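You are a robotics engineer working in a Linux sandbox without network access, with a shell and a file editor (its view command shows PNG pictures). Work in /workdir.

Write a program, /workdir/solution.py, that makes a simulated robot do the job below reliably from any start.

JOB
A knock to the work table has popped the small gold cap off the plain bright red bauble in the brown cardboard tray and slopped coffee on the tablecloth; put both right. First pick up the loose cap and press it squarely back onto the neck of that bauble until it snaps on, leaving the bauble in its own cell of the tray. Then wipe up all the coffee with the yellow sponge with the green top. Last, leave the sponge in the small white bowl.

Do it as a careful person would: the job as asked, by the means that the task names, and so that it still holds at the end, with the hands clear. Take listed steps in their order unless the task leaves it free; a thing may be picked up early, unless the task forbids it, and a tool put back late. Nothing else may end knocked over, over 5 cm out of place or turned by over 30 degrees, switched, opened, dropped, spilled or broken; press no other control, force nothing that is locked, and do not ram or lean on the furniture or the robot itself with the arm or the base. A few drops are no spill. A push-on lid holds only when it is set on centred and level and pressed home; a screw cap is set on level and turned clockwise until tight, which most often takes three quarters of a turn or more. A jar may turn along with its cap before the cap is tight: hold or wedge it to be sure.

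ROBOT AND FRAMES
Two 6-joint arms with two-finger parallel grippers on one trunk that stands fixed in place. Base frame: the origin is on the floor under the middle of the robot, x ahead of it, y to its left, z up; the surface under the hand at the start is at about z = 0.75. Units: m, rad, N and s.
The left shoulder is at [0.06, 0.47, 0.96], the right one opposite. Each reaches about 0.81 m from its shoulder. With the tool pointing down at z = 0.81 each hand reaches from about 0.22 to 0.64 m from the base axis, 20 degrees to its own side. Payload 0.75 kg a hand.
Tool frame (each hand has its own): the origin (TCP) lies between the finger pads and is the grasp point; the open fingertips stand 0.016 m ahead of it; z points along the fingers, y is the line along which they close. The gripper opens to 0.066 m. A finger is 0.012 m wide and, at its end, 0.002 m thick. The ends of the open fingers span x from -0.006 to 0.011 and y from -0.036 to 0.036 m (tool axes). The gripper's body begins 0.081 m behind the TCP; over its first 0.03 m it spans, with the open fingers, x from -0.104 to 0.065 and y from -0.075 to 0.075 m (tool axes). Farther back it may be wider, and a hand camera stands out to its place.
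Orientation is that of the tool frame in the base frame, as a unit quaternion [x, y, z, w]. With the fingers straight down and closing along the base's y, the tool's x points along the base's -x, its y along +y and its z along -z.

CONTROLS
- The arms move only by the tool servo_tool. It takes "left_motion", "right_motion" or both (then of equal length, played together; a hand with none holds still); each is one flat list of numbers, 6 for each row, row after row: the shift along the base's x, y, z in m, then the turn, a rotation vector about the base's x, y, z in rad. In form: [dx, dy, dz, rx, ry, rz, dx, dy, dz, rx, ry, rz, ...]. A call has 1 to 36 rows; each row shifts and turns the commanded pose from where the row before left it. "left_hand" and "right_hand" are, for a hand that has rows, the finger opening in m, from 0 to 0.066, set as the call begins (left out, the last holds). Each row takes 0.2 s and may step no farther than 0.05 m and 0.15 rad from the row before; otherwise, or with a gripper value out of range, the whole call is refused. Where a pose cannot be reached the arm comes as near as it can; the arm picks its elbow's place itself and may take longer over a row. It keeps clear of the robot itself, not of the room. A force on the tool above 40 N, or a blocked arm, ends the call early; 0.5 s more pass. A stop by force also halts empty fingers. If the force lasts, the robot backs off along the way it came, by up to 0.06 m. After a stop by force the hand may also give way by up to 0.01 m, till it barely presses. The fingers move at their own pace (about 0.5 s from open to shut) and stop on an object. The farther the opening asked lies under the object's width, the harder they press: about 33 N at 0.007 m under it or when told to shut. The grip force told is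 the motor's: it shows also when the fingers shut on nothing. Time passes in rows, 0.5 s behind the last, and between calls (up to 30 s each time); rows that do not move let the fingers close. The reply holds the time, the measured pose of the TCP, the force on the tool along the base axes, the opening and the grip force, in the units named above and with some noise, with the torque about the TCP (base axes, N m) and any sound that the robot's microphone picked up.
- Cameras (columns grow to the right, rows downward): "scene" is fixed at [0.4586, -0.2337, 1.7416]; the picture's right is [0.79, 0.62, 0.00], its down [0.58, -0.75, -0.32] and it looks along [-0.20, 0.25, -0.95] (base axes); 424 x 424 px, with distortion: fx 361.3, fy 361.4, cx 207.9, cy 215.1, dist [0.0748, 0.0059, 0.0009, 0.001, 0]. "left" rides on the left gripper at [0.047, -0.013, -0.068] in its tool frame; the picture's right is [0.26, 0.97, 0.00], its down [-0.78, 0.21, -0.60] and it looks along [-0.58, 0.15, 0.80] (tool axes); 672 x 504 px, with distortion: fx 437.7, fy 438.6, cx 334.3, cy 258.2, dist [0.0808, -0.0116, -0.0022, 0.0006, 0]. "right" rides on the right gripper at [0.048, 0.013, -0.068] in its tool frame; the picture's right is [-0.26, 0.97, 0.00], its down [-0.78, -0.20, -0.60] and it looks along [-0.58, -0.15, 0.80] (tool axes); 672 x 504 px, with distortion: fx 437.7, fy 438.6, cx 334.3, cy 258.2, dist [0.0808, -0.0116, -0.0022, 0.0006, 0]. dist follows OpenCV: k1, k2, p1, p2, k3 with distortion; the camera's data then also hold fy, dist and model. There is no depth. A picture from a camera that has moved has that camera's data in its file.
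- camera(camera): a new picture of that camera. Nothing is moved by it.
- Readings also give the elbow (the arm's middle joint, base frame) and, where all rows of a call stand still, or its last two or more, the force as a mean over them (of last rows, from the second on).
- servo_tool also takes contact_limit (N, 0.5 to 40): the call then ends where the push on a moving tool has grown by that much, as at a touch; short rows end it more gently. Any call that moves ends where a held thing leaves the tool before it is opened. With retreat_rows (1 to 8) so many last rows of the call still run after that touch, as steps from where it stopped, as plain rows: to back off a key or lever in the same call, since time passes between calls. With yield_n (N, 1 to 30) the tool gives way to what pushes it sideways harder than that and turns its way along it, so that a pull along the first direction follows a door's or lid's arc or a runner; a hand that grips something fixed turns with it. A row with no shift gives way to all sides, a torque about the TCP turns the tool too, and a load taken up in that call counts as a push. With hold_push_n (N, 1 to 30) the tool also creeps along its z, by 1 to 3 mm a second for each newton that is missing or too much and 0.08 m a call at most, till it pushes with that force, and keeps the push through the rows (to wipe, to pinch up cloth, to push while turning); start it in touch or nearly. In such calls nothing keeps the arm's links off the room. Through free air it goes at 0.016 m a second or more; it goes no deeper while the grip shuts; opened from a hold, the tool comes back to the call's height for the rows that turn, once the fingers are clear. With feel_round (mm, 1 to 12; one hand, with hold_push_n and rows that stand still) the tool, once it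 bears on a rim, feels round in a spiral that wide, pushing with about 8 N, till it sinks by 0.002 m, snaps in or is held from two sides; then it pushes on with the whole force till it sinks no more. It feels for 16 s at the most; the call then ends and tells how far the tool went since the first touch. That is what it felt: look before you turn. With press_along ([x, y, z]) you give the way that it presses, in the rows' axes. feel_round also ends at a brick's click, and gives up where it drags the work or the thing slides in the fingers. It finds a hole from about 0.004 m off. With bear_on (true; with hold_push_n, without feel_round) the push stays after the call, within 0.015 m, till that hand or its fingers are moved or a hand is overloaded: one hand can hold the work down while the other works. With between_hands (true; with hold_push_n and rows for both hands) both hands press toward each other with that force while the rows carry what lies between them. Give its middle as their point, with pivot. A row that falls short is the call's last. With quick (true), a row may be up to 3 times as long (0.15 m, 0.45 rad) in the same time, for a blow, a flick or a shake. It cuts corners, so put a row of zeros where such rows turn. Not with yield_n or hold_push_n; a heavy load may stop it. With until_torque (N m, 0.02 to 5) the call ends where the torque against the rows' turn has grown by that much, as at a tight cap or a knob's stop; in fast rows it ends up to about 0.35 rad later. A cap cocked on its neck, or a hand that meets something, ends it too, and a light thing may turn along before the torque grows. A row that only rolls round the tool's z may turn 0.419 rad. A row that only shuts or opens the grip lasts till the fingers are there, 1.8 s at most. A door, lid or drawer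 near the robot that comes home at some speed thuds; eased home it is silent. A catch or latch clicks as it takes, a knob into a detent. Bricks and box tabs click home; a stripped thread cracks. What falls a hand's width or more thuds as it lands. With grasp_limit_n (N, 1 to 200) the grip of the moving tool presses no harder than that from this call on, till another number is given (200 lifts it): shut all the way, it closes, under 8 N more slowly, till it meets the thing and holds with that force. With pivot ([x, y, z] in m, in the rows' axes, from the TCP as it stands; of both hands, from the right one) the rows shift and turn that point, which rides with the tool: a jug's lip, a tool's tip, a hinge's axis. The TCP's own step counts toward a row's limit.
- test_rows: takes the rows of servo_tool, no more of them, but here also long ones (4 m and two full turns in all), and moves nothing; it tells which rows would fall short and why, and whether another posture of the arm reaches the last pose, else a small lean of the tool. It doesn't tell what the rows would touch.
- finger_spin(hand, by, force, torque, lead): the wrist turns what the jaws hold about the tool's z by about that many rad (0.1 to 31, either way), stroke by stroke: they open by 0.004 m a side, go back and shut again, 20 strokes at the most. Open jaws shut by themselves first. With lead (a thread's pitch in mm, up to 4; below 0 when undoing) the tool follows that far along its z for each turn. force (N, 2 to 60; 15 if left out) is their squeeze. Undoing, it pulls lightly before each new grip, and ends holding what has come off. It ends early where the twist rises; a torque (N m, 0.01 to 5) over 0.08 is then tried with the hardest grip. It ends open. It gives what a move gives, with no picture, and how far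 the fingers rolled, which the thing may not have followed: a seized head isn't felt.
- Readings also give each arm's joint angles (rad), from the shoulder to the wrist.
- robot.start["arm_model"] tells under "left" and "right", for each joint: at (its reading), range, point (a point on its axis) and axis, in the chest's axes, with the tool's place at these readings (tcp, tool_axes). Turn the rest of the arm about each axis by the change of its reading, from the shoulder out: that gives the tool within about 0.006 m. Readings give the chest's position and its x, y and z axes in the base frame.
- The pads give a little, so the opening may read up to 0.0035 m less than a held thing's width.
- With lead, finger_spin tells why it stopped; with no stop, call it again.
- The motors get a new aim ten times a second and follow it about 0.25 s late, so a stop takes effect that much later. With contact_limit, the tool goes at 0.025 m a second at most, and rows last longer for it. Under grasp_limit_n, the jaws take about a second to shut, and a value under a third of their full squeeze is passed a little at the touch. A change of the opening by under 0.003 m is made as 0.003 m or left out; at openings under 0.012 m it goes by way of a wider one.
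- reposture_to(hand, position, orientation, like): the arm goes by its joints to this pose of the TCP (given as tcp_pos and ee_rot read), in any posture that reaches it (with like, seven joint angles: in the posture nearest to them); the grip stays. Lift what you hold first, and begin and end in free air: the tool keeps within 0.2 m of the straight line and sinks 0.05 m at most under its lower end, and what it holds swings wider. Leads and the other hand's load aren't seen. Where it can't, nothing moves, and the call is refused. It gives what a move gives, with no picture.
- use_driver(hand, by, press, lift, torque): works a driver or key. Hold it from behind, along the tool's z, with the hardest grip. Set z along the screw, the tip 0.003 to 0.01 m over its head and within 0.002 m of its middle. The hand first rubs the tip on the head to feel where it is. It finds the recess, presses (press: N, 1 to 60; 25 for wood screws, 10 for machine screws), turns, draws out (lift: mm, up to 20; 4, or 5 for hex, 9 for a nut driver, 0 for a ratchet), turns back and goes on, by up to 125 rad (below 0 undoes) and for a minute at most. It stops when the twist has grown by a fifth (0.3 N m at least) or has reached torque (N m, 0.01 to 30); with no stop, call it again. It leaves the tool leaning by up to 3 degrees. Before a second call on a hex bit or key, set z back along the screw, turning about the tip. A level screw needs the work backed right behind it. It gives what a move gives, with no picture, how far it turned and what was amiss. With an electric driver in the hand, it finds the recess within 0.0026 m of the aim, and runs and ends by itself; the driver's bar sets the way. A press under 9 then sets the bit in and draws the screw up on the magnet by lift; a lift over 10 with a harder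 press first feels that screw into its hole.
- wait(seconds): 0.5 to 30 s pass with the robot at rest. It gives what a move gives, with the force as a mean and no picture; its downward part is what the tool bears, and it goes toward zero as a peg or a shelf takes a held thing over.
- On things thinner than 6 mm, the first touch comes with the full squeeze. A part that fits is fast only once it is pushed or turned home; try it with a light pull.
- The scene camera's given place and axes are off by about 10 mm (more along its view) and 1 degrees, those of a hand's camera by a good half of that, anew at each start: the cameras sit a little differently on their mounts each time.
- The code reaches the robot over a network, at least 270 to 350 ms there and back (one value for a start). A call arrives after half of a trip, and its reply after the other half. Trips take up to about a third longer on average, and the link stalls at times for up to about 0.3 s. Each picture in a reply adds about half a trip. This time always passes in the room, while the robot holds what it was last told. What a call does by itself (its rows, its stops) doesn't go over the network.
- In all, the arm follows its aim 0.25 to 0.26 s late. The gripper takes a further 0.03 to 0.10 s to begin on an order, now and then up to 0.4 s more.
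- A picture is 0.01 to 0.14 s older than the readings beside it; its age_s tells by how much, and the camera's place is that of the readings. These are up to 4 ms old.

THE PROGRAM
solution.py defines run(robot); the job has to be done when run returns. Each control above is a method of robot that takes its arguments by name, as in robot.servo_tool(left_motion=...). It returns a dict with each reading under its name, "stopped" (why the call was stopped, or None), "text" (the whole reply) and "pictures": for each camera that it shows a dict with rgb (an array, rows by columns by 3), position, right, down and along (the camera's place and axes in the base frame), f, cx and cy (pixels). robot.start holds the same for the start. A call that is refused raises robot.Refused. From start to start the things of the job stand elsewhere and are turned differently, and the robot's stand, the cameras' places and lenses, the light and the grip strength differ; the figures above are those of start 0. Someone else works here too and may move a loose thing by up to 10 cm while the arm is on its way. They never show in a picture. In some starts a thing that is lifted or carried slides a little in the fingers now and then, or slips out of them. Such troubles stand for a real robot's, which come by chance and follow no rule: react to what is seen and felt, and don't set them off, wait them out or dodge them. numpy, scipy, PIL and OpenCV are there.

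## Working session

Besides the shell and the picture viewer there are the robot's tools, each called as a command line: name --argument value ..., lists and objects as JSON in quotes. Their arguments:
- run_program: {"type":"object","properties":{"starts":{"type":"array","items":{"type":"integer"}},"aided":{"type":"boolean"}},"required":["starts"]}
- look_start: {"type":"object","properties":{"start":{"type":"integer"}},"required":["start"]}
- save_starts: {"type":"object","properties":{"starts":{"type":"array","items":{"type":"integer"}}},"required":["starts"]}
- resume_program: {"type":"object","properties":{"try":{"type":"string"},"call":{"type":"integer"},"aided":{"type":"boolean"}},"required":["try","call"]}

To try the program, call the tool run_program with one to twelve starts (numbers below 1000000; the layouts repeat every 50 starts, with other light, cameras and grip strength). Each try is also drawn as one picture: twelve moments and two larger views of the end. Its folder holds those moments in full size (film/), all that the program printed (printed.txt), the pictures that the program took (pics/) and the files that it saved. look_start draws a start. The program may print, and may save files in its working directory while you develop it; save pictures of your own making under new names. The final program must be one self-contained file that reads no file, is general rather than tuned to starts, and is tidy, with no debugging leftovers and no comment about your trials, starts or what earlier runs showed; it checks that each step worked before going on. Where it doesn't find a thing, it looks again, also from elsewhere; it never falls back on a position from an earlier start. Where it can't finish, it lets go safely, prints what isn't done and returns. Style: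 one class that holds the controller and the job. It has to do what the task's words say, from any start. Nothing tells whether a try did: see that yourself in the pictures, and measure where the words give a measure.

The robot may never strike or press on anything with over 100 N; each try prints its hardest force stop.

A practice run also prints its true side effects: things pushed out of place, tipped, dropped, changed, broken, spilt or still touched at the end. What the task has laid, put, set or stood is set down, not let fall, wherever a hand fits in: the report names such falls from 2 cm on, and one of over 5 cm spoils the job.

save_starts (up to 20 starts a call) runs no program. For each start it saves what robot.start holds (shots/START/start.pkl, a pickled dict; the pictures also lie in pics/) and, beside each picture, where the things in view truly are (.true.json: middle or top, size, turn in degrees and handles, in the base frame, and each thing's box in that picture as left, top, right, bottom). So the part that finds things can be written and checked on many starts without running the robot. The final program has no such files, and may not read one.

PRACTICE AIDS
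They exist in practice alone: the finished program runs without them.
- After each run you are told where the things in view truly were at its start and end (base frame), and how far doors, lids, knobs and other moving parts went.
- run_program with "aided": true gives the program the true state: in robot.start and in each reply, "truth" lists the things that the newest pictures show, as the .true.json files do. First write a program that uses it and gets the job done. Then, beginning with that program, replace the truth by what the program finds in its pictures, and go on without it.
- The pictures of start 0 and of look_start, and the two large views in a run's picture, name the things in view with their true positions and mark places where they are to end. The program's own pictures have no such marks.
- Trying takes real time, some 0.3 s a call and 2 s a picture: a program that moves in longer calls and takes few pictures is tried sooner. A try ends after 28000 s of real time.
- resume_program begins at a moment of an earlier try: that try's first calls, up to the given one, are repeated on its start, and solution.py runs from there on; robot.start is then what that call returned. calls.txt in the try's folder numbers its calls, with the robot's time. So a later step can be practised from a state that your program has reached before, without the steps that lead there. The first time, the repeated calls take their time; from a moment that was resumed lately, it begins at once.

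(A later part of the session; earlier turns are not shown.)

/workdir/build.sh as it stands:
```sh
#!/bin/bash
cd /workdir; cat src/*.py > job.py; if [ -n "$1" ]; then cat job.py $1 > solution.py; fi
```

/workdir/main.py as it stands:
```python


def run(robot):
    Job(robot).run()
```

```bash
cd /workdir && ./build.sh main.py && wc solution.py && cat solution.py | head -520
```

```text
 1573  9382 82681 solution.py
"""Cap the red bauble, wipe up the coffee and leave the sponge in the bowl."""
from itertools import chain, cycle
from types import SimpleNamespace

import cv2
import numpy as np
from scipy.ndimage import binary_closing, binary_fill_holes, gaussian_filter, map_coordinates
from scipy.optimize import least_squares
from scipy.spatial import cKDTree
from scipy.spatial.transform import Rotation

UP = np.array([0.0, 0.0, 1.0])
AHEAD = np.array([1.0, 0.0, 0.0])
NOWHERE = np.zeros(3)
DOWNWARD = np.diag([-1.0, 1.0, -1.0])
CROSSWISE = np.array([[0.0, 1.0, 0.0], [1.0, 0.0, 0.0], [0.0, 0.0, -1.0]])
JOINTS = [0, 1, 3, 4, 5, 6]
TABLE_Z = 0.75

# The fingers in the tool frame; y counts outward from a pad's face.
TIP = np.array([0.0036, 0.0, 0.016])
FINGER_EDGES = (
    ((0.0095, 0.0042, 0.0110), (0.0142, 0.0142, -0.0120)),
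    ((0.0072, -0.0001, 0.0160), (0.0000, -0.0001, 0.0160)),
    ((-0.0020, 0.0001, 0.0140), (-0.0129, 0.0031, -0.0160)),
)
PLAY = np.array([0.003, 0.015, 0.009, 0.003, 0.005, 0.003])
STIFFNESS = np.array([120.0, 200.0, 260.0, 40.0, 37.0, 40.0])
OPEN = 0.066
REACH = 0.59
WRIST = 0.2
STRETCH = 0.6
TRAVEL_Z = 0.88
OUTLOOKS = ((0.28, 0.45), (0.28, 0.3), (0.4, 0.3), (0.4, 0.15), (0.28, 0.15), (0.28, 0.0), (0.4, 0.0))

CAP_RADIUS = 0.008
CAP_HEIGHT = 0.0085
PETAL_RADIUS = 0.009
PETAL_DROP = 0.003
BALL_RADIUS = 0.030
BALL_Z = 0.784
NECK_RISE = 0.035
CROWN_RISE = 0.033
NECK_RADIUS = 0.0066
BORE_RADIUS = 0.00615
AIMS = 0.0001 * np.array([(-11, 2, 0), (-11, 3, 0), (-7, 2, 0), (-11, 2, 0), (-15, 3, 0), (-11, 6, 0), (-11, -1, 0)])
SPONGE = (0.093, 0.0632, 0.032)
SPONGE_CORNER = 0.008
SPONGE_HOLD = 0.008
SQUEEZE = 0.030
OVERHANG = 0.024
BOWL_RADIUS = 0.050
BOWL_HEIGHT = 0.049
BOWL_LEEWAY = 0.066


class Job:
    """The controller of both arms and the steps of the job."""

    def __init__(self, robot):
        self.robot = robot
        self.now = dict(robot.start)
        self.arms = {hand: self.make_arm(hand) for hand in ("left", "right")}
        self.ball = self.arms["left"].tcp
        self.cap = None
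        self.aims = cycle(AIMS)
        self.table = None
        self.bowl = None
        self.is_top = self.is_green
        self.sponge_handled = False
        self.snapped = False

    def run(self):
        steps = {"the cap is not on the bauble": self.cap_bauble,
                 "the coffee is not all wiped up": self.wipe_up,
                 "the sponge is not in the bowl": self.stow_sponge,
                 "the hands are not clear": self.clear_hands}
        undone = []
        for failure, step in steps.items():
            try:
                step()
            except (RuntimeError, ValueError, cv2.error, self.robot.Refused) as trouble:
                undone.append(f"{failure} ({trouble})")
        print("Not done: " + "; ".join(undone) if undone else "Done: cap on, coffee wiped up, sponge in the bowl.")

    def clear_hands(self):
        """Set down on bare cloth whatever is still held, and stand aside."""
        for hand, arm in self.arms.items():
            if arm.laden:
                self.lose_aim(hand)
                self.set_down(hand, self.pose(hand)[0])
            self.stand_aside(hand)

    def make_arm(self, hand):
        start = self.robot.start
        model, chest = start["arm_model"][hand], np.array(start["chest position"])
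        position, axes = self.reading(hand)
        view = self.as_view(start["pictures"][hand])
        mount = (axes.T @ view.axes, (view.eye - position) @ axes)
        return SimpleNamespace(
            zero=np.array(model["at"])[JOINTS], points=np.array(model["point"])[JOINTS] + chest,
            hinges=self.unit(np.array(model["axis"])[JOINTS]), tcp=np.array(model["tcp"]) + chest,
            tool=Rotation.from_matrix(np.array(model["tool_axes"]).T).as_matrix(),
            aim=(position, axes), lag=np.c_[np.zeros(6), PLAY],
            doubt=np.tile(np.diag([0.008, 0.002]) ** 2, (6, 1, 1)),
            given_mount=mount, mount=mount, mount_views=[], fix=np.eye(3), laden=False)

    # ------------------------------------------------------------ geometry

    @staticmethod
    def turn(vector):
        return Rotation.from_rotvec(vector).as_matrix()

    @staticmethod
    def turn_of(matrix):
        return Rotation.from_matrix(matrix).as_rotvec()

    @staticmethod
    def unit(vector):
        vector = np.asarray(vector, float)
        return vector / np.maximum(np.linalg.norm(vector, axis=-1, keepdims=True), 1e-12)

    def swing(self, source, goal):
        """The shortest turn that takes one direction to another."""
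        source, goal = self.unit(source), self.unit(goal)
        axis = np.cross(source, goal)
        return self.turn(self.unit(axis) * np.arctan2(np.linalg.norm(axis), source @ goal))

    def ring(self, centre, axis, radius, count=48):
        angle = np.linspace(0, 2 * np.pi, count, endpoint=False)
        flat = np.c_[np.cos(angle), np.sin(angle), np.zeros(count)]
        return centre + radius * flat @ self.swing(UP, axis).T

    @staticmethod
    def as_view(picture):
        lens = np.array([[picture["f"], 0, picture["cx"]],
                         [0, picture.get("fy", picture["f"]), picture["cy"]], [0, 0, 1.0]])
        axes = np.array([picture["right"], picture["down"], picture["along"]], float).T
        return SimpleNamespace(rgb=np.asarray(picture["rgb"]), lens=lens,
                               dist=np.array(picture.get("dist", np.zeros(5)), float),
                               axes=Rotation.from_matrix(axes).as_matrix(),
                               eye=np.array(picture["position"], float))

    @staticmethod
    def pixels(view, points):
        local = (np.asarray(points, float) - view.eye) @ view.axes
        depth = np.maximum(local[..., 2], 1e-3)
        x, y = np.clip(local[..., 0] / depth, -2, 2), np.clip(local[..., 1] / depth, -2, 2)
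        k1, k2, p1, p2, k3 = view.dist
        r2 = x * x + y * y
        bounded = np.minimum(r2, 2.0)
        gain = 1 + bounded * (k1 + bounded * (k2 + bounded * k3))
        bent = np.stack([x * gain + 2 * p1 * x * y + p2 * (r2 + 2 * x * x),
                         y * gain + 2 * p2 * x * y + p1 * (r2 + 2 * y * y)], -1)
        return bent * np.diag(view.lens)[:2] + view.lens[:2, 2]

    def rays(self, view, pixels):
        flat = cv2.undistortPoints(np.array(pixels, float).reshape(-1, 1, 2), view.lens, view.dist)[:, 0]
        return self.unit(np.c_[flat, np.ones(len(flat))]) @ view.axes.T

    @staticmethod
    def sample(image, pixels):
        return map_coordinates(image, [pixels[..., 1], pixels[..., 0]], order=1, mode="nearest")

    @staticmethod
    def in_picture(view, pixels, margin=0):
        rows, columns = view.rgb.shape[:2]
        return np.all((pixels >= margin) & (pixels <= [columns - 1 - margin, rows - 1 - margin]), axis=-1)

    def seek_edges(self, image, pixels, normals, reach):
        """Where the image rises most steeply along each normal, and how steeply."""
        steps = np.arange(-reach - 1.5, reach + 1.51, 0.25)
        profile = self.sample(image, pixels[:, None] + steps[None, :, None] * normals[:, None])
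        slope = np.gradient(profile, 0.25, axis=1)
        peak = np.where(np.abs(steps) <= reach, slope, -np.inf).argmax(1)
        steepest = slope[np.arange(len(peak)), peak]
        weight = np.maximum(slope - 0.5 * steepest[:, None], 0) * (np.abs(steps - steps[peak, None]) <= 1.5)
        offset = (weight * steps).sum(1) / np.maximum(weight.sum(1), 1e-9)
        return pixels + offset[:, None] * normals, steepest

    def outward(self, outline):
        """The outward normals of a closed, convex outline."""
        along = np.roll(outline, -1, 0) - np.roll(outline, 1, 0)
        normals = self.unit(along[:, ::-1] * [1, -1])
        return normals * np.sign(np.sum(normals * (outline - outline.mean(0))))

    @staticmethod
    def blobs(mask, least, gap=3):
        """The connected parts of a mask as lists of pixels, the largest first."""
        kernel = cv2.getStructuringElement(cv2.MORPH_ELLIPSE, (gap, gap))
        joined = cv2.morphologyEx(mask.astype(np.uint8), cv2.MORPH_CLOSE, kernel)
        count, labels, stats, _ = cv2.connectedComponentsWithStats(joined)
        order = sorted(range(1, count), key=lambda i: -stats[i, 4])
        return [np.argwhere(labels == i)[:, ::-1].astype(float) for i in order if stats[i, 4] >= least]

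    # ------------------------------------------------------------- the arms

    def reading(self, hand):
        return (np.array(self.now[hand + "_tcp_pos"], float),
                Rotation.from_quat(self.now[hand + "_ee_rot"]).as_matrix())

    def pose(self, hand):
        """The fingertips' middle and the tool's axes, with the lean that the camera has shown."""
        position, axes = self.reading(hand)
        axes = self.arms[hand].fix @ axes
        return position + axes @ TIP, axes

    def opening(self, hand):
        return self.now[hand + "_grip_width"]

    def forward(self, arm, angles):
        rotation, shift, hinges, points = np.eye(3), np.zeros(3), [], []
        for hinge, point, angle in zip(arm.hinges, arm.points, angles - arm.zero):
            hinge, point = rotation @ hinge, rotation @ point + shift
            step = self.turn(hinge * angle)
            rotation, shift = step @ rotation, step @ (shift - point) + point
            hinges.append(hinge)
            points.append(point)
        position = rotation @ arm.tcp + shift
        jacobian = np.vstack([np.cross(hinges, position - np.array(points)).T, np.array(hinges).T])
        return position, rotation @ arm.tool, jacobian

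    def inverse(self, arm, position, axes, angles):
        for _ in range(12):
            here, facing, jacobian = self.forward(arm, angles)
            error = np.r_[position - here, self.turn_of(axes @ facing.T)]
            if np.abs(error).max() < 1e-6:
                break
            step = np.linalg.solve(jacobian.T @ jacobian + 1e-6 * np.eye(6), jacobian.T @ error)
            angles = angles + np.clip(step, -0.3, 0.3)
        return angles

    def joints(self, hand):
        coarse = np.array(self.now[hand + "_joint angles"], float)[JOINTS]
        return self.inverse(self.arms[hand], *self.reading(hand), coarse)

    def send(self, hand, aims, **options):
        """Play a list of commanded poses; False if the robot ended the call early."""
        arm = self.arms[hand]
        rows = []
        for position, axes in aims:
            step = np.r_[position - arm.aim[0], self.turn_of(axes @ arm.aim[1].T)]
            parts = 1 + int(max(np.linalg.norm(step[:3]) / 0.049, np.linalg.norm(step[3:]) / 0.148))
            rows += [step / parts] * parts
            arm.aim = (position, axes)
        for first in range(0, len(rows), 36):
            motion = [float(value) for value in np.ravel(rows[first:first + 36])]
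            self.now.update(self.robot.servo_tool(**{hand + "_motion": motion}, **options))
            self.snapped |= "snap" in self.now["text"].partition("heard:")[2]
            if self.now["stopped"]:
                self.lose_aim(hand)
                return False
        return True

    def lose_aim(self, hand):
        """After a stop the commanded pose is known only to lie near the tool."""
        arm = self.arms[hand]
        arm.aim = self.forward(arm, self.joints(hand) + arm.lag[:, 0])[:2]
        arm.doubt[:, 0, 0] += 0.012 ** 2

    def steer(self, hand, path, learn=True, rest=True, **options):
        """Lead the joints along a path, each command ahead of its joint by that joint's friction."""
        arm = self.arms[hand]
        first = before = self.joints(hand)
        lead, aims = np.zeros(6), []
        for angles in path:
            lead, before = np.clip(lead + (angles - before) / 0.0007, -1, 1), angles
            aims.append(self.forward(arm, angles + arm.lag[:, 0] + lead * arm.lag[:, 1])[:2])
        if rest:
            aims += [aims[-1]] * 3 + [self.forward(arm, path[-1] + arm.lag[:, 0])[:2]]
        if not self.send(hand, aims, **options):
            return False
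        travel = np.abs(path[-1] - first).max()
        arm.doubt += np.diag([0.0002 + 0.03 * travel, 0.0001 + 0.002 * travel]) ** 2
        for joint, miss in enumerate(path[-1] - self.joints(hand)):
            if learn and rest and abs(lead[joint]) > 0.9 and abs(miss) < 0.1:
                sense, doubt = np.array([1.0, lead[joint]]), arm.doubt[joint]
                gain = doubt @ sense / (sense @ doubt @ sense + (0.0018 + 0.01 * travel) ** 2)
                arm.lag[joint] += gain * miss
                doubt -= np.outer(gain, sense @ doubt)
        arm.lag = np.c_[np.clip(arm.lag[:, 0], -0.08, 0.08), np.clip(arm.lag[:, 1], 0.3 * PLAY, 1.8 * PLAY)]
        return True

    def follow(self, hand, poses, **options):
        """Lead the fingertips through poses, as near to them as the elbow stays bent."""
        arm, path = self.arms[hand], [self.joints(hand)]
        for tip, axes in poses:
            position, facing = tip - axes @ TIP, arm.fix.T @ axes
            wrist = position - WRIST * facing[:, 2] - arm.points[1]
            position -= self.unit(wrist) * max(np.linalg.norm(wrist) - STRETCH, 0)
            path.append(self.inverse(arm, position, facing, path[-1]))
        return self.steer(hand, path[1:], **options)

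    def line(self, start, goal, step):
        """Poses along a straight way that begins and ends gently."""
        shift, turn = goal[0] - start[0], self.turn_of(goal[1] @ start[1].T)
        count = 2 + int(max(np.linalg.norm(shift) / step, np.linalg.norm(turn) / 0.09))
        shares = (1 - np.cos(np.pi * np.arange(1, count + 1) / count)) / 2
        return [(start[0] + share * shift, self.turn(share * turn) @ start[1]) for share in shares]

    def move(self, hand, tip, axes=None, step=0.025, **options):
        start = self.pose(hand)
        goal = (np.array(tip, float), start[1] if axes is None else axes)
        return self.follow(hand, self.line(start, goal, step), **options)

    def settle(self, hand, tip, axes, tolerance, tries=5, **options):
        """Move again and again till the fingertips rest near enough to a place."""
        for _ in range(tries):
            if not self.move(hand, tip, axes, **options):
                return False
            if np.linalg.norm(self.pose(hand)[0] - tip) < tolerance:
                break
        return True

    def travel(self, hand, tip, axes=DOWNWARD, **options):
        """Go up, across above everything on the table, and down; a load that only shifts doesn't end the way."""
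        goal = (np.array(tip, float), axes)
        for _ in range(4):
            stops = [self.pose(hand), goal]
            if np.linalg.norm((goal[0] - stops[0][0])[:2]) > 0.02:
                stops[1:1] = [(np.r_[place[:2], TRAVEL_Z], facing) for place, facing in stops if place[2] < TRAVEL_Z]
            poses = [pose for leg in zip(stops, stops[1:]) for pose in self.line(*leg, 0.025)]
            if self.follow(hand, poses, **options):
                return
            if "left the tool" not in self.now["stopped"]:
                break
        raise RuntimeError("the arm was stopped on its way")

    def point(self, hand, offset):
        """The place of a point that rides with the fingertips, and how each joint moves it."""
        arm = self.arms[hand]
        position, axes, jacobian = self.forward(arm, self.joints(hand))
        lever = arm.fix @ axes @ (TIP + offset)
        return position + lever, jacobian[:3] + np.cross(jacobian[3:].T, lever).T

    def dip(self, hand, offset, height, learn=False, **options):
        """Raise or lower a point by the shoulder alone, so that friction holds the other joints still."""
        angles = self.joints(hand)
        place, jacobian = self.point(hand, offset)
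        change = np.eye(6)[1] * (height - place[2]) / jacobian[2, 1]
        return self.steer(hand, [angles + share * change for share in (0.25, 0.5, 0.75, 1)], learn=learn, **options)

    def press(self, hand, force):
        """Push against a force: each joint is asked for as much more as its share of that force bends it."""
        arm = self.arms[hand]
        bend = -force @ self.point(hand, NOWHERE)[1] / STIFFNESS
        bend[1] += arm.lag[1, 1] if force.any() else 0
        goal = self.forward(arm, self.joints(hand) + arm.lag[:, 0] + bend)[:2]
        return self.send(hand, self.line(arm.aim, goal, 1.0))

    def outreach(self, hand, place):
        """The level way from the shoulder to a place."""
        return (place - self.arms[hand].points[1]) * [1, 1, 0]

    def within(self, hand, place, reach):
        way = self.outreach(hand, place)
        return place - self.unit(way) * max(np.linalg.norm(way) - reach, 0)

    def grip(self, hand, opening, force=None):
        options = {hand + "_hand": float(opening)}
        if force:
            options["grasp_limit_n"] = force
        self.send(hand, [self.arms[hand].aim] * (7 if force else 3), **options)
        return self.opening(hand)

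    def let_go(self, hand, opening=OPEN):
        self.grip(hand, opening)
        self.arms[hand].laden = False

    def look(self, camera):
        return self.placed(self.robot.camera(camera=camera)["pictures"][camera], camera)

    def placed(self, picture, camera):
        """A picture with the best known place of its camera."""
        view = self.as_view(picture)
        if camera in self.arms:
            axes, eye = self.arms[camera].given_mount
            view.read_tool = view.axes @ axes.T
            view.tcp = view.eye - view.read_tool @ eye
            view.opening = self.opening(camera)
            self.relocate(view, camera)
        return view

    def relocate(self, view, hand):
        arm = self.arms[hand]
        view.tool = arm.fix @ view.read_tool
        view.axes = view.tool @ arm.mount[0]
        view.eye = view.tcp + view.tool @ arm.mount[1]

    # --------------------------------------------------------- calibration

    def finger_edges(self, opening, count=16):
        """Points on the fingers' outlines in the tool frame, and the way that each edge runs."""
        points, ways = [], []
        for side in (-1, 1):
            for (start, end), sense in zip(FINGER_EDGES, (-1, 1, 1)):
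                edge = (np.linspace(start, end, count) + [0, opening / 2, 0]) * [1, side, 1]
                points.append(edge)
                ways.append(np.tile(self.unit(edge[-1] - edge[0]) * sense * side, (count, 1)))
        return np.vstack(points), np.vstack(ways)

    def fit_mount(self, views, axes, eye):
        """The place of a hand camera in its tool frame, from the dark fingers in its pictures."""
        greys = [gaussian_filter(view.rgb.mean(2), 0.7) for view in views]
        edges = [self.finger_edges(view.opening) for view in views]

        def camera(error):
            return SimpleNamespace(lens=views[0].lens, dist=views[0].dist,
                                   axes=self.turn(error[:3]) @ axes, eye=eye + error[3:])

        def outline(error, points, ways):
            spots = self.pixels(camera(error), points)
            along = self.unit(self.pixels(camera(error), points + 1e-4 * ways) - spots)
            return spots, along[:, ::-1] * [-1, 1]

        error = np.zeros(6)
        for step, span, gap in ((0.0015, 13, 5.0), (0.0005, 4, 2.5)):
            shifts = error[3:] + step * (np.indices((2 * span + 1,) * 3).reshape(3, -1).T - span)
            score = -np.sum((shifts / 0.006) ** 2, axis=1) * 0.002
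            for grey, (points, ways) in zip(greys, edges):
                shade = gaussian_filter(np.log(np.clip(grey, 45, 110)), gap / 2)
                normals = outline(error, points[::3], ways[::3])[1]
                spots = self.pixels(camera(np.zeros(6)), points[::3] - shifts[:, None])
                rise = self.sample(shade, spots + gap * normals) - self.sample(shade, spots - gap * normals)
                score += rise.mean(1) / len(views)
            error[3:] = shifts[score.argmax()]
        for reach in (5, 3, 2):
            found = []
            for grey, (points, ways) in zip(greys, edges):
                spots, normals = outline(error, points, ways)
                spots, steep = self.seek_edges(grey, spots, normals, reach)
                keep = steep > 8
                found.append((points[keep], spots[keep], normals[keep]))
            points, spots, normals = (np.vstack(part) for part in zip(*found))

            def misfit(guess):
                off = np.sum((self.pixels(camera(guess), points) - spots) * normals, axis=1)
                return np.r_[off, guess[:3] * 40, guess[3:] * 20]

            error = least_squares(misfit, error, loss="soft_l1", f_scale=0.3, x_scale=0.005).x
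        share = np.sum(np.abs(misfit(error)[:-6]) < 0.7) / sum(len(edge[0]) for edge in edges)
        return camera(error).axes, camera(error).eye, share

    def learn_mount(self, hand, view):
        """Refine the camera's place on its hand with one more picture of the empty fingers."""
        arm = self.arms[hand]
        if len(arm.mount_views) < 3 and not arm.laden:
            arm.mount_views.append(view)
            axes, eye, share = self.fit_mount(arm.mount_views, *arm.given_mount)
            if share > 0.3:
                arm.mount = (axes, eye)
            else:
                arm.mount_views.pop()
            self.relocate(view, hand)

    def learn_lean(self, hand, view):
        """Correct the tool's read orientation by the upright and level edges in a picture."""
        vertical = self.find_vertical(view)
        if vertical and vertical.doubt < 0.015:
            self.arms[hand].fix = self.swing(vertical.up, UP) @ self.arms[hand].fix
            self.relocate(view, hand)

    def finger_mask(self, view, margin=4):
        """The pixels that the hand's own fingers may hide."""
        mask = np.zeros(view.rgb.shape[:2], np.uint8)
        corners = []
        for (start, end) in (FINGER_EDGES[0], FINGER_EDGES[2]):
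            start, end = np.array(start), np.array(end)
            corners += [start + (end - start) * (z - start[2]) / (end[2] - start[2]) for z in (TIP[2], -0.045)]
        corners += [corners[0] * [1, 0, 1], corners[1] * [1, 0.2, 1], corners[3] + [0, 0.03, 0]]
        corners = np.array(corners)
        corners = np.linspace(corners[:, None], corners[None], 12).reshape(-1, 3)
        for side in (-1, 1):
            points = (corners + [0, view.opening / 2, 0]) * [1, side, 1]
            spots = self.pixels(view, view.tcp + points @ view.tool.T)
            cv2.fillConvexPoly(mask, cv2.convexHull(np.round(spots).astype(np.int32)), 1)
        return cv2.dilate(mask, np.ones((2 * margin + 1,) * 2, np.uint8)) > 0

    def find_vertical(self, view):
        """The true upward direction in the view's frame, from the edges of box-shaped things."""
        grey = cv2.undistort(cv2.cvtColor(view.rgb, cv2.COLOR_RGB2GRAY), view.lens, view.dist)
        clear = cv2.undistort(np.uint8(~self.finger_mask(view)), view.lens, view.dist)
        clear = cv2.erode(clear, np.ones((9, 9), np.uint8), borderValue=0) * 1.0
        grey = (255 * np.sqrt(cv2.GaussianBlur(grey, (0, 0), 0.6) / 255.0)).astype(np.uint8)
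        lines = cv2.createLineSegmentDetector().detect(grey)[0]
        if lines is None:
            return None
        ends = lines.reshape(-1, 2, 2).astype(float)
        length = np.linalg.norm(ends[:, 1] - ends[:, 0], axis=1)
        keep = (length > 22) & (self.sample(clear, ends.mean(1)) == 1)
        ends, length = ends[keep], length[keep]
        if len(ends) < 8:
            return None
        rays = np.concatenate([(ends - view.lens[:2, 2]) / np.diag(view.lens)[:2], np.ones((len(ends), 2, 1))], 2)
        normals = self.unit(np.cross(rays[:, 0], rays[:, 1])) @ view.axes.T
        middles = self.unit(rays.mean(1)) @ view.axes.T
        noise = np.hypot(0.003, 0.3 / length)

        def misfits(frames):
            lever = np.sqrt(np.maximum(1 - (middles @ frames) ** 2, 0.02))
            return np.min(np.abs(normals @ frames) / lever, axis=-1)

        tilts = np.radians(np.indices((17, 17)).reshape(2, -1).T - 8.0)
        tilts = self.turn(np.c_[tilts, np.zeros(len(tilts))])
        best = []
        for yaw in np.radians(np.arange(90.0)):
            frames = tilts @ self.turn(UP * yaw)
            score = np.exp(-0.5 * (misfits(frames) / np.hypot(noise, 0.008)) ** 2) @ length
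            best.append((score.max(), frames[score.argmax()]))
        frame = max(best, key=lambda item: item[0])[1]
        fit = least_squares(lambda turn: misfits(self.turn(turn) @ frame) / noise, np.zeros(3),
                            loss="arctan", f_scale=1.5, x_scale=0.01)
        frame = self.turn(fit.x) @ frame
        agree = misfits(frame) < 2 * noise
        family = np.argmin(np.abs(normals @ frame), axis=1)
        slopes = (np.cross(frame.T[family], normals) / noise[:, None])[agree]
        doubt = np.sqrt(np.trace(np.linalg.inv(slopes.T @ slopes + np.eye(3))[:2, :2]))
        return SimpleNamespace(up=frame[:, 2], doubt=doubt)

    # -------------------------------------------------- finders, from above
```

```bash
cd /workdir && sed -n 520,1050p solution.py
```

```text
    # -------------------------------------------------- finders, from above

    def plan(self, view, height, step=0.002, middle=(0.42, 0.0), reach=(0.30, 0.62)):
        """A picture redrawn on a level plane, in the base's x and y."""
        xs, ys = (np.arange(centre - half, centre + half, step) for centre, half in zip(middle, reach))
        points = np.stack(np.broadcast_arrays(xs[:, None], ys[None], height), -1)
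        spots = self.pixels(view, points)
        seen = self.in_picture(view, spots, 2) & ((points - view.eye) @ view.axes[:, 2] > 0.02)
        if hasattr(view, "tcp"):
            seen &= self.sample(self.finger_mask(view) * 1.0, spots) == 0
        blur = max(0.3, 0.4 * step * view.lens[0, 0] / abs(view.eye[2] - height))
        red, green, blue = (self.sample(channel, spots) for channel in self.colours(view, blur))
        high, low = np.max([red, green, blue], 0), np.min([red, green, blue], 0)
        pale = seen & (high > 0.4) & (low > 0.8 * high)
        _, labels, stats, _ = cv2.connectedComponentsWithStats(np.uint8(pale), connectivity=4)
        cloth = pale & (stats[labels, 4] * step ** 2 > 0.004)
        return SimpleNamespace(points=points, step=step, seen=seen, red=red, green=green, blue=blue, high=high,
                               cloth=cloth)

    @staticmethod
    def widened(plan, mask, margin):
        return cv2.distanceTransform(np.uint8(~mask), cv2.DIST_L2, 5) * plan.step <= margin

    def patches(self, plan, mask, least, gap=0.0):
        """The connected parts of a mask with their holes filled, measured in metres."""
        kernel = cv2.getStructuringElement(cv2.MORPH_ELLIPSE, (1 + 2 * round(gap / plan.step / 2),) * 2)
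        joined = cv2.morphologyEx(np.uint8(mask & plan.seen), cv2.MORPH_CLOSE, kernel)
        count, labels, stats, _ = cv2.connectedComponentsWithStats(np.uint8(binary_fill_holes(joined)))
        found = []
        for label in np.flatnonzero(stats[1:, 4] * plan.step ** 2 >= least) + 1:
            inside = labels == label
            points = plan.points[inside]
            corners = cv2.boxPoints(cv2.minAreaRect(np.float32(points[:, :2]))).astype(float)
            short, long = sorted(np.diff(corners[:3], axis=0), key=np.linalg.norm)
            found.append(SimpleNamespace(
                inside=inside, points=points, area=len(points) * plan.step ** 2,
                centre=np.r_[corners.mean(0), points[0, 2]], way=self.unit(np.r_[long, 0]),
                length=np.linalg.norm(long) + plan.step, width=np.linalg.norm(short) + plan.step))
        return found

    def around(self, plan, patch, near, far):
        return self.widened(plan, patch.inside, far) & ~self.widened(plan, patch.inside, near) & plan.seen

    @staticmethod
    def share(mask, region):
        return np.sum(mask & region) / max(region.sum(), 1)

    def spot_bauble(self, view):
        """Crimson patches of a bauble's size that lie in brown cardboard, the best first."""
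        plan = self.plan(view, BALL_Z)
        red, green, blue = plan.red, plan.green, plan.blue
        crimson = (red > 0.12) & (green < 0.5 * red) & (green - blue < 0.1 * red)
        brown = (red < 0.75) & (green > 0.55 * red) & (blue < 0.85 * red)
        found = []
        for patch in self.patches(plan, crimson, 0.0009, 0.008):
            if 0.04 < patch.length < 0.072 and patch.width > 0.6 * patch.length:
                patch.score = self.share(brown, self.around(plan, patch, 0.004, 0.012))
                found.append(patch)
        return sorted((patch for patch in found if patch.score > 0.3), key=lambda patch: -patch.score * patch.area)

    def spot_cap(self, view):
        """Small gold patches that lie on the bare cloth, the nearest to the bauble first."""
        plan = self.plan(view, TABLE_Z + 0.005, 0.0015)
        yellow = (plan.red + plan.green) / 2 - plan.blue
        gold = (yellow > 0.2 * plan.red + 0.03) & (plan.green > 0.62 * plan.red)
        found = []
        for patch in self.patches(plan, gold, 0.00007, 0.003):
            if 0.010 < patch.length < 0.029 and all(self.share(plan.cloth, self.around(plan, patch, *band)) > 0.5
                                                    for band in ((0.005, 0.012), (0.022, 0.034))):
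                patch.score = np.percentile((yellow - (plan.red - plan.green))[patch.inside], 75)
                found.append(patch)
        return sorted((patch for patch in found if patch.score > 0.1),
                      key=lambda patch: np.linalg.norm(patch.centre - self.ball))

    @staticmethod
    def is_green(red, green, blue):
        return (green > 0.05) & (green > 1.3 * red) & (green > 1.12 * blue)

    @staticmethod
    def is_yellow(red, green, blue):
        return (green > 0.2) & (green > 0.75 * red) & (green < 1.05 * red) & (blue < 0.6 * green)

    def is_sponge(self, *colours):
        return self.is_green(*colours) | self.is_yellow(*colours)

    def spot_sponge(self, view):
        """Patches like the sponge's top, on the cloth or on the bowl, the best first; yellow if it has rolled over."""
        plans = [self.plan(view, floor + SPONGE[2]) for floor in (TABLE_Z, TABLE_Z + BOWL_HEIGHT)]
        found = []
        for colour in (self.is_green, self.is_yellow)[:1 + self.sponge_handled]:
            patches = [patch for plan in plans
                       for patch in self.patches(plan, colour(plan.red, plan.green, plan.blue), 0.003, 0.004)]
            for patch in patches:
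                patch.colour, patch.score = colour, -np.hypot(patch.length - SPONGE[0], patch.width - SPONGE[1])
            found += sorted((patch for patch in patches if patch.score > -0.02), key=lambda patch: -patch.score)
        return found

    def spot_coffee(self, view):
        """Brown patches that lie on the bare cloth, the most coffee-like first."""
        plan = self.plan(view, TABLE_Z)
        red, green, blue = plan.red, plan.green, plan.blue
        brown = (red > 0.2) & (blue < 0.72 * red) & (green > 0.5 * red) & (green < 0.88 * red)
        found = []
        for patch in self.patches(plan, brown, 0.0008, 0.004):
            solid = patch.length < min(0.16, 2.5 * patch.width) and self.share(brown, patch.inside) > 0.55
            if solid and self.share(plan.cloth, self.around(plan, patch, 0.005, 0.015)) > 0.6:
                patch.score = np.percentile((1 - blue / np.maximum(red, 0.01))[patch.inside], 75)
                found.append(patch)
        return sorted((patch for patch in found if patch.score > 0.45), key=lambda patch: -patch.score)

    def spot_stains(self, view, spill):
        """What is left of a spill: places near it that are browner than the cloth around."""
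        plan = self.plan(view, TABLE_Z, 0.002, spill.mean(0)[:2], (0.12, 0.12))
        distance = cKDTree(spill).query(plan.points)[0]
        tint = gaussian_filter(1 - plan.blue / np.maximum(plan.red, 0.05), 0.8)
        tint -= np.median(tint[plan.cloth]) if plan.cloth.any() else 0
        found = self.patches(plan, (tint > 0.035) & (plan.high > 0.25) & (distance < 0.014), 0.00002)
        for patch in found:
            patch.score = tint[patch.inside].max()
        return found

    def spot_bowl(self, view):
        """Empty white discs of the bowl's size that brighten toward their rim all the way round, the best first."""
        plan = self.plan(view, TABLE_Z + BOWL_HEIGHT, 0.0015)
        white = plan.seen & (plan.high > 0.3) & (np.minimum(plan.green, plan.blue) > 0.8 * plan.high)
        shade = np.float32(np.where(white, plan.green, np.nan))

        def shifted(image, spoke):
            return cv2.warpAffine(image, np.c_[np.eye(2), -spoke[1::-1] / plan.step], image.shape[::-1],
                                  borderValue=np.nan)

        spokes = self.ring(NOWHERE, UP, BOWL_RADIUS, 40)
        score, shown = np.zeros((2, *shade.shape))
        for spoke in spokes:
            rim, wall, floor = (shifted(shade, share * spoke) for share in (0.976, 0.88, 0.6))
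            score += np.where(np.isnan(rim + wall + floor), 0, np.clip((rim - wall) / 0.05, -1, 1))
            shown += shifted(np.float32(plan.seen), spoke) > 0.5
        score /= np.maximum(shown, 0.8 * len(spokes))
        found = []
        for patch in self.patches(plan, score > 0.45, 0.0):
            weight = (score[patch.inside] - 0.45) ** 2
            patch.centre, patch.score = weight @ patch.points / weight.sum(), score[patch.inside].max()
            inner = plan.seen & (np.linalg.norm(plan.points - patch.centre, axis=-1) < 0.9 * BOWL_RADIUS)
            within_reach = np.linalg.norm(self.outreach("right", patch.centre)) < REACH + 0.1
            if patch.score > 0.6 and within_reach and self.share(white, inner) > 0.95:
                found.append(patch)
        return sorted(found, key=lambda patch: -patch.score)

    # ------------------------------------------------------ close-up finders

    @staticmethod
    def colours(view, blur=0.7):
        """Red, green and blue with the white cloth as 1, 1, 1."""
        rgb = gaussian_filter(view.rgb.astype(np.float32), (blur, blur, 0))
        pale = rgb[::4, ::4].reshape(-1, 3)
        pale = pale[pale.min(1) > 0.7 * pale.max(1)]
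        grey = pale.mean(1)
        pale = pale[grey >= np.percentile(grey, 70)]
        return np.moveaxis(rgb / np.maximum(np.median(pale, axis=0), 1), 2, 0)

    def ball_outline(self, view, centre, count=96):
        way = centre - view.eye
        sine = BALL_RADIUS / np.linalg.norm(way)
        return self.pixels(view, self.ring(centre - way * sine ** 2, way, BALL_RADIUS * np.sqrt(1 - sine ** 2), count))

    def find_ball(self, view, guess, leeway, hidden):
        """The middle of the red bauble: roughly from its red, then from its pale outline."""
        red, green, blue = self.colours(view, 0.8)
        redness = (red - green) / (red + green + 0.06)
        centre = guess
        if leeway:
            blobs = self.blobs((redness > 0.25) & (blue > 0.6 * green) & ~hidden, 400, 7)
            ways = [self.unit(self.rays(view, blob[::7]).mean(0)) for blob in blobs]
            centres = [view.eye + np.linalg.norm(guess - view.eye) * way for way in ways]
            centre = next((place for place in centres if np.linalg.norm(place - guess) < leeway + 0.02), None)
            if centre is None:
                return None
        free = 1.0 - cv2.dilate(hidden.astype(np.uint8), np.ones((7, 7), np.uint8))

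        def visible(spots):
            return (self.sample(free, spots) == 1) & self.in_picture(view, spots, 4)

        def fit(spots, start):
            rays = self.rays(view, spots)
            return least_squares(
                lambda point: (np.linalg.norm(np.cross(rays, point - view.eye), axis=1) - BALL_RADIUS) / 0.00015,
                start, loss="cauchy", x_scale=0.001)

        shade = -np.log((red + green) / 2 + 0.08)
        tint = gaussian_filter(np.clip(redness, 0.1, 0.35), 1.5)
        for step, count, gap in ((3.0, 60, 3.5), (1.0, 120, 1.5))[0 if leeway else 1:]:
            outline = self.ball_outline(view, centre, count)
            normals = self.outward(outline)
            shifts = step * (np.indices((19, 19, 11)).reshape(3, -1).T - [9, 9, 5])
            spots = outline + normals * (shifts[:, :2] @ normals.T + shifts[:, 2:])[..., None]
            rise = self.sample(shade, spots + gap * normals) - self.sample(shade, spots - gap * normals)
            inner = spots - 0.12 * (outline - outline.mean(0))
            fading = self.sample(tint, inner) - self.sample(tint, spots + gap * normals)
            spots = spots[((np.clip(rise, -0.1, 0.25) + 0.6 * fading) * visible(spots)).sum(1).argmax()]
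            centre = fit(spots, centre).x
        for reach in (2.0, 1.5):
            outline = self.ball_outline(view, centre, 180)
            spots, steep = self.seek_edges(shade, outline, self.outward(outline), reach)
            keep = visible(spots) & (steep > 0.025)
            if keep.sum() < 40:
                return None
            result = fit(spots[keep], centre)
            centre = result.x
        share = np.sum(np.abs(result.fun) < 2) / len(outline)
        return SimpleNamespace(centre=centre, share=share) if share > 0.25 else None

    def find_neck(self, view, ball, hidden):
        """The way that the open neck points from the bauble's middle.

        Its far rim shows dark against the bauble's pale sheen, its near rim red against the black bore.
        """
        red, green, blue = self.colours(view, 0.7)
        free = 1.0 - cv2.dilate(hidden.astype(np.uint8), np.ones((5, 5), np.uint8))
        toward = np.arctan2(*(view.eye - ball)[1::-1])
        arcs = []
        for image, radius, middle, span, floor in (((green + blue) / 2, NECK_RADIUS, toward + np.pi, 1.65, 0.05),
                                                   (red, BORE_RADIUS, toward, 1.2, 0.15)):
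            angle = middle + np.linspace(-span, span, 36)
            arcs.append((image, radius * np.c_[np.cos(angle), np.sin(angle), 0 * angle], floor))

        def rim(leans, spokes):
            turns = self.turn(np.cross(UP, np.c_[leans, np.zeros(len(leans))]))
            return self.pixels(view, ball + (spokes + NECK_RISE * UP) @ turns.transpose(0, 2, 1))

        leans = (np.indices((51, 51)).reshape(2, -1).T - 25) * 0.015
        score = np.zeros(len(leans))
        for image, spokes, floor in arcs:
            inner, outer = rim(leans, 0.88 * spokes), rim(leans, 1.12 * spokes)
            rise = np.log((self.sample(image, outer) + floor) / (self.sample(image, inner) + floor))
            score += np.sum(np.clip(rise, -0.3, 0.6) * self.sample(free, outer), axis=1)
        lean = leans[score.argmax()]
        for reach in (2.0, 1.5):
            found = []
            for image, spokes, floor in arcs:
                outline = rim([lean], spokes)[0]
                normals = self.unit(rim([lean], 1.1 * spokes)[0] - outline)
                spots, steep = self.seek_edges(image, outline, normals, reach)
                keep = (steep > 0.15 * floor) & (self.sample(free, spots) == 1) & self.in_picture(view, spots, 2)
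                found.append((spokes[keep], spots[keep], normals[keep]))
            if min(len(part[0]) for part in found) < 10:
                return None
            spokes, spots, normals = (np.vstack(part) for part in zip(*found))
            fit = least_squares(lambda x: np.sum((rim([x], spokes)[0] - spots) * normals, axis=1), lean,
                                loss="soft_l1", f_scale=0.3, x_scale=0.02)
            lean = fit.x
        share = np.sum(np.abs(fit.fun) < 0.7) / 72
        return SimpleNamespace(axis=self.turn(np.cross(UP, [*lean, 0])) @ UP, share=share) if share > 0.3 else None

    def find_crown(self, view, ball, hidden):
        """The way from the bauble's middle to a cap that sits on it: a gold disc with no gold around it."""
        red, green, blue = self.colours(view, 1.0)
        gold = np.clip((green - blue) / (red + 0.08), 0.05, 0.3) * (green > 0.55 * red) * ~hidden
< truncated lines 259-265 >
... in rings]
            inner, outer = (self.sample(gold, self.pixels(view, points)) for points in places)
            score = inner.mean(1) - outer.mean(1)
            lean = leans[score.argmax()]
        return SimpleNamespace(axis=turns[score.argmax()] @ UP) if score.max() > 0.12 else None

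    def gold_blobs(self, view, least):
        red, green, blue = self.colours(view)
        gold = ((red + green) / 2 - blue > 0.27 * red + 0.03) & (green > 0.62 * red) & (green < 1.08 * red)
        return self.blobs(gold, least, 5)

    def blob_as_ball(self, view, blob, radius):
        """The middle of a roundish thing of a known radius, and how round it looks."""
        hull = cv2.convexHull(blob.astype(np.float32))[:, 0]
        rays = self.rays(view, hull)
        facing = self.swing(UP, rays.mean(0))
        flat = rays @ facing
        flat = (flat[:, :2] / flat[:, 2:] * 1000).astype(np.float32)
        moments = cv2.moments(flat)
        area = max(moments["m00"], 1e-6)
        ray = self.unit(facing @ [moments["m10"] / area, moments["m01"] / area, 1000])
        sides = cv2.minAreaRect(flat)[1]
        return view.eye + ray * radius * 1000 / np.sqrt(area / np.pi), min(sides) / max(max(sides), 1e-6)

    def find_cap(self, view, guess, leeway):
        """The line of sight to the middle of the cap that is nearest to a guess, if one is near enough."""
        sights = []
        for blob in self.gold_blobs(view, 120):
            centre, roundness = self.blob_as_ball(view, blob, CAP_RADIUS)
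            sight, distance = self.unit(centre - view.eye), np.linalg.norm(guess - view.eye)
            if roundness > 0.55 and 0.6 < np.linalg.norm(centre - view.eye) / distance < 1.3:
                sights.append((np.linalg.norm(np.cross(sight, guess - view.eye)), sight))
        miss, sight = min(sights, key=lambda item: item[0], default=(np.inf, None))
        return sight if miss < leeway else None

    def cap_mask(self, view, held):
        """The pixels that the cap in the fingers may hide."""
        foot = view.tcp + view.tool @ (TIP + held)
        points = np.vstack([self.ring(foot + rise * UP, UP, PETAL_RADIUS + 0.001) for rise in (-PETAL_DROP, 0.012)])
        mask = np.zeros(view.rgb.shape[:2], np.uint8)
        cv2.fillConvexPoly(mask, cv2.convexHull(np.round(self.pixels(view, points)).astype(np.int32)), 1)
        return mask > 0

    def find_held(self, view, held, way):
        """The middle of the cap's foot in the tool frame, from its near edge against the red bauble.

        One picture can't tell a shift along the line of sight, so the cap is sought along one way.
        """
        red, green, _ = self.colours(view, 0.6)
        redness = np.clip((red - green) / (red + green + 0.04), 0.15, 0.5)
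        free = 1.0 - self.finger_mask(view, 2)
        angle = np.linspace(-1.0, 1.0, 60)
        spokes = np.c_[np.cos(angle), np.sin(angle), np.zeros(len(angle))]

        def arc(shift, radius=PETAL_RADIUS):
            points = TIP + held + PETAL_DROP * UP + np.multiply.outer(shift, way)[..., None, :] + radius * spokes
            return self.pixels(view, view.tcp + points @ view.tool.T)

        shifts = np.arange(-0.008, 0.008, 0.0002)
        inner, outer = arc(shifts, PETAL_RADIUS - 0.0008), arc(shifts, PETAL_RADIUS + 0.0008)
        rise = (self.sample(redness, outer) - self.sample(redness, inner)) * self.sample(free, outer)
        shift = shifts[rise.sum(1).argmax()]
        for _ in range(2):
            normals = self.unit(arc(shift, PETAL_RADIUS + 0.0005) - arc(shift))
            spots, steep = self.seek_edges(redness, arc(shift), normals, 4.5)
            keep = (steep > 0.05) & (self.sample(free, spots + 3 * normals) == 1)
            if keep.sum() < 20:
                return None
            shift = least_squares(lambda x: np.sum((arc(x[0]) - spots) * normals, axis=1)[keep], [shift],
                                  loss="soft_l1", f_scale=2.0, x_scale=0.001).x[0]
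        return held + shift * np.asarray(way)

    def sits_as_before(self, view, first):
        """Whether the cap's top looks as it did in an earlier picture; its gleam changes as soon as it cocks."""
        column, row = np.round(self.pixels(first, first.tcp + first.tool @ (TIP - 0.008 * UP))).astype(int)
        crops = [gaussian_filter(np.float32(picture.rgb[row - half:row + half, column - half:column + half, 1]), 1.5)
                 for picture, half in ((view, 23), (first, 20))]
        return cv2.matchTemplate(*crops, cv2.TM_CCOEFF_NORMED).max() > 0.68

    def find_sponge(self, view, guess):
        """The middle and the axes of the sponge's top, fitted to as much of its outline as shows."""
        hidden = self.finger_mask(view)
        spot = self.pixels(view, guess.centre)
        parts = self.blobs(self.is_top(*self.colours(view, 1.2)) & ~hidden, 1500, 7)
        if not parts:
            return None
        top = np.zeros(hidden.shape, np.uint8)
        top[tuple(min(parts, key=lambda part: np.linalg.norm(part - spot, axis=1).min()).astype(int).T[::-1])] = 1
        outline = max(cv2.findContours(top, cv2.RETR_EXTERNAL, cv2.CHAIN_APPROX_NONE)[0], key=len)[::3, 0] * 1.0
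        clear = self.sample(gaussian_filter(hidden * 1.0, 3), outline) < 0.01
        rays = self.rays(view, outline)[clear & self.in_picture(view, outline, 4)]
        level = self.facing(guess.way) @ DOWNWARD

        def misfit(change):
            centre, axes = guess.centre + change[:3], self.turn(change[3:]) @ level
            points = view.eye + rays * ((centre - view.eye) @ axes[:, 2] / (rays @ axes[:, 2]))[:, None]
            beyond = np.abs((points - centre) @ axes)[:, :2] - np.array(SPONGE[:2]) / 2 + SPONGE_CORNER
            gap = np.linalg.norm(np.maximum(beyond, 0), axis=1) + np.minimum(beyond.max(1), 0) - SPONGE_CORNER
            return np.r_[gap / 0.0003, change[3:5] / 0.2]

        if len(rays) < 60:
            return None
        fits = []
        for tilt in (0, -0.6, 0.6):
            fit = SimpleNamespace(x=np.r_[NOWHERE, tilt * level[:, 1]])
            for loss in ("soft_l1", "cauchy"):
                fit = least_squares(misfit, fit.x, loss=loss, x_scale=[0.001] * 3 + [0.02] * 3)
            centre, axes = guess.centre + fit.x[:3], self.turn(fit.x[3:]) @ level
            faces_camera = (view.eye - centre) @ axes[:, 2] > 0.02
            if faces_camera and np.linalg.norm(fit.x[:3]) < 0.07 and np.mean(np.abs(fit.fun) < 3) > 0.6:
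                fits.append(SimpleNamespace(centre=centre, way=axes[:, 0], up=axes[:, 2], cost=fit.cost))
        return min(fits, key=lambda fit: fit.cost, default=None)

    def dents(self, view, top):
        """How deeply each finger bends the outline of the sponge's top, on the tool's -y and +y side."""
        along, across = np.arange(-0.030, 0.0301, 0.002), np.arange(0.018, 0.044, 0.0002)
        spine = top + along[:, None, None] * view.tool[:, 0]
        sponge = self.is_top(*self.colours(view, 1.2)) * 1.0
        depths = np.full(2, np.inf)
        for finger, side in enumerate((-1, 1)):
            spots = self.pixels(view, spine + side * across[:, None] * view.tool[:, 1])
            edge = np.cumsum(self.sample(sponge, spots) - 0.5, axis=1).argmax(1)
            outline = np.c_[along, across[edge]][self.in_picture(view, spots[np.arange(len(along)), edge], 3)]
            if len(outline) > 15:
                line = np.interp(outline[:, 0], *np.median([outline[:5], outline[-5:]], axis=1).T)
                depths[finger] = np.sort((line - outline[:, 1])[5:-5])[-3]
        return depths

    def find_rim(self, view, guess):
        """The middle of the thin bright ring that the bowl's rim makes, seen from close by."""
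        grey = gaussian_filter(view.rgb[..., 1] * 1.0, 1.5)
        ridge = np.clip(grey - gaussian_filter(grey, 5), -4, 4) * ~self.finger_mask(view)
        places = guess + (np.indices((37, 37, 15)).reshape(3, -1).T - [18, 18, 7]) * [0.001, 0.001, 0.002]
        spots = self.pixels(view, places[:, None] + self.ring(NOWHERE, UP, BOWL_RADIUS - 0.0008, 90))
        scores = np.mean(self.sample(ridge, spots) * self.in_picture(view, spots), axis=1)
        return SimpleNamespace(centre=places[scores.argmax()], score=scores.max())

    def rim_beneath(self, view, centre):
        """Whether the short arc of the rim that shows beside a held sponge lies where it is expected."""
        red, green, blue = self.colours(view, 1.2)
        hidden = self.finger_mask(view) | (gaussian_filter(self.is_top(red, green, blue) * 1.0, 2) > 0.02)
        spots = np.array([self.pixels(view, self.ring(centre, UP, BOWL_RADIUS + gap, 180)) for gap in (-0.004, 0.004)])
        shows = np.all(self.in_picture(view, spots) & (self.sample(hidden * 1.0, spots) == 0), axis=0)
        inside, outside = self.sample(green, spots)[:, shows]
        return np.sum((inside > 0.25) & (outside > 1.1 * inside)) > 0.85 * max(shows.sum(), 8)

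    # ------------------------------------------------------------ searching

    def clearance(self, plan, free):
        """How far each place on a plan is from all that is not free."""
        return cv2.distanceTransform(np.uint8(np.pad(free, 1)), cv2.DIST_L2, 5)[1:-1, 1:-1] * plan.step

    def survey(self):
        """A picture from the scene camera with both arms out of its way; it also renews the map of the table."""
        for hand in self.arms:
            self.stand_aside(hand)
        view = self.look("scene")
        if not any(arm.laden for arm in self.arms.values()):
            self.table = self.plan(view, TABLE_Z)
            for bowl in self.spot_bowl(view)[:1]:
                self.table.cloth &= np.linalg.norm((self.table.points - bowl.centre)[..., :2], axis=-1) > BOWL_RADIUS
        return view

    def bare_spot(self, hand, near, room):
        """The nearest place on the cloth that is in easy reach and has that much room around it."""
        reach = np.linalg.norm(self.outreach(hand, self.table.points), axis=-1)
        clear = self.clearance(self.table, self.table.cloth) * ((reach > 0.22) & (reach < 0.52))
        places = self.table.points[clear >= min(room, clear.max())]
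        return places[np.linalg.norm(places - near, axis=1).argmin()]

    def stand_aside(self, hand):
        """Take a hand to its own side; a laden one stays low above bare cloth."""
        side = np.sign(self.arms[hand].points[1, 1])
        place, axes = np.array([0.25, 0.5 * side, 1.03]), DOWNWARD
        if self.arms[hand].laden:
            place = np.r_[self.bare_spot(hand, [0.25, 0.5 * side, TABLE_Z], 0.08)[:2], TRAVEL_Z]
        if np.linalg.norm(self.pose(hand)[0] - place) > 0.03:
            self.travel(hand, place, axes)

    def set_down(self, hand, near):
        """Put what a hand holds on the bare cloth; gives the place."""
        room, hold = (0.065, 0.001) if hand == "left" else (0.08, SPONGE_HOLD + 0.008)
        place = self.bare_spot(hand, near, room)
        self.travel(hand, place + (hold + 0.02) * UP)
        self.move(hand, place + (hold + 0.006) * UP, DOWNWARD)
        self.dip(hand, NOWHERE, TABLE_Z + hold - 0.003, rest=False)
        if hand == "left":
            self.let_go(hand, 0.035)
        else:
            self.leave_sponge(hand, TABLE_Z + SPONGE[2])
        self.move(hand, place + 0.06 * UP, step=0.012)
        return place

    def look_down_at(self, hand, place, height=0.15, back=0.0):
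        """A picture from above, with the place between open fingers or beside shut ones; wide things need room."""
        outward = self.unit(self.outreach(hand, place)) if hand == "right" else AHEAD
        tip = np.r_[place[:2], TABLE_Z + height] - (0.01 + 0.1 * height + back) * outward
        if self.arms[hand].laden:
            tip += 0.02 * outward - 0.075 * np.cross(UP, outward)
        self.travel(hand, self.within(hand, tip, 0.56), self.facing(outward))
        view = self.look(hand)
        self.learn_mount(hand, view)
        self.learn_lean(hand, view)
        return view

    def facing(self, way):
        """The tool's axes with the fingers down and the camera looking along a level way."""
        return self.turn(np.arctan2(way[1], way[0]) * UP) @ DOWNWARD

    def guesses(self, hand, spot):
        """Where a thing seems to be: by the scene camera, twice, and then by the hand's own from several places."""
        for _ in range(2):
            yield from spot(self.survey())[:2]
        for x, y in OUTLOOKS:
            place = np.array([x, y * np.sign(self.arms[hand].points[1, 1]), TABLE_Z])
            yield from spot(self.look_down_at(hand, place, 0.22))[:1]

    def locate(self, hand, spot, name, guess=None, back=0.0):
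        """Bring a hand above a thing; gives the picture from there and the thing's patch in it."""
        known = [] if guess is None else [guess]
        places = chain(known, (patch.centre for patch in self.guesses(hand, spot)))
        for place, height in zip(places, cycle((0.15, 0.16, 0.2, 0.18))):
            for _ in range(3):
                view = self.look_down_at(hand, place, height, back)
                near = [patch for patch in spot(view) if np.linalg.norm((patch.centre - place)[:2]) < 0.15]
                if not near:
                    break
                if np.linalg.norm((near[0].centre - place)[:2]) < 0.03:
                    return view, near[0]
                place = near[0].centre
        raise RuntimeError(f"the {name} was not found")

    # -------------------------------------------------------------- the cap

    def cap_bauble(self):
        baubles = self.spot_bauble(self.survey())
        self.ball = baubles[0].centre if baubles else self.locate("left", self.spot_bauble, "red bauble")[1].centre
        axis = None
        for _ in range(16):
            if axis is None:
                self.snapped = False
                held = self.take_cap("left")
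                if held is None or not self.set_cap_on(held):
                    continue
            elif axis[2] < np.cos(0.3):
                self.set_upright(axis, NECK_RISE)
            else:
                self.press_from_above(axis)
            axis = self.cap_on_neck()
            if self.snapped and (axis is None or axis[2] >= np.cos(0.3)):
                return
        if not self.snapped:
            raise RuntimeError("the cap did not snap on")

    def take_cap(self, hand):
        """Pick the cap off the cloth; gives the middle of its foot in the tool frame, from the fingertips."""
        self.grip(hand, OPEN)
        view, patch = self.locate(hand, self.spot_cap, "cap", self.cap)
        self.cap = None
        foot = self.cap_on_cloth(view, patch.centre * [1, 1, 0] + TABLE_Z * UP, 0.03)
        if foot is None:
            return None
        self.move(hand, foot + 0.04 * UP, DOWNWARD, **{hand + "_hand": 0.04})
        view = self.look(hand)
        self.learn_mount(hand, view)
        foot = self.cap_on_cloth(view, foot, 0.015)
        if foot is None:
            return None
```

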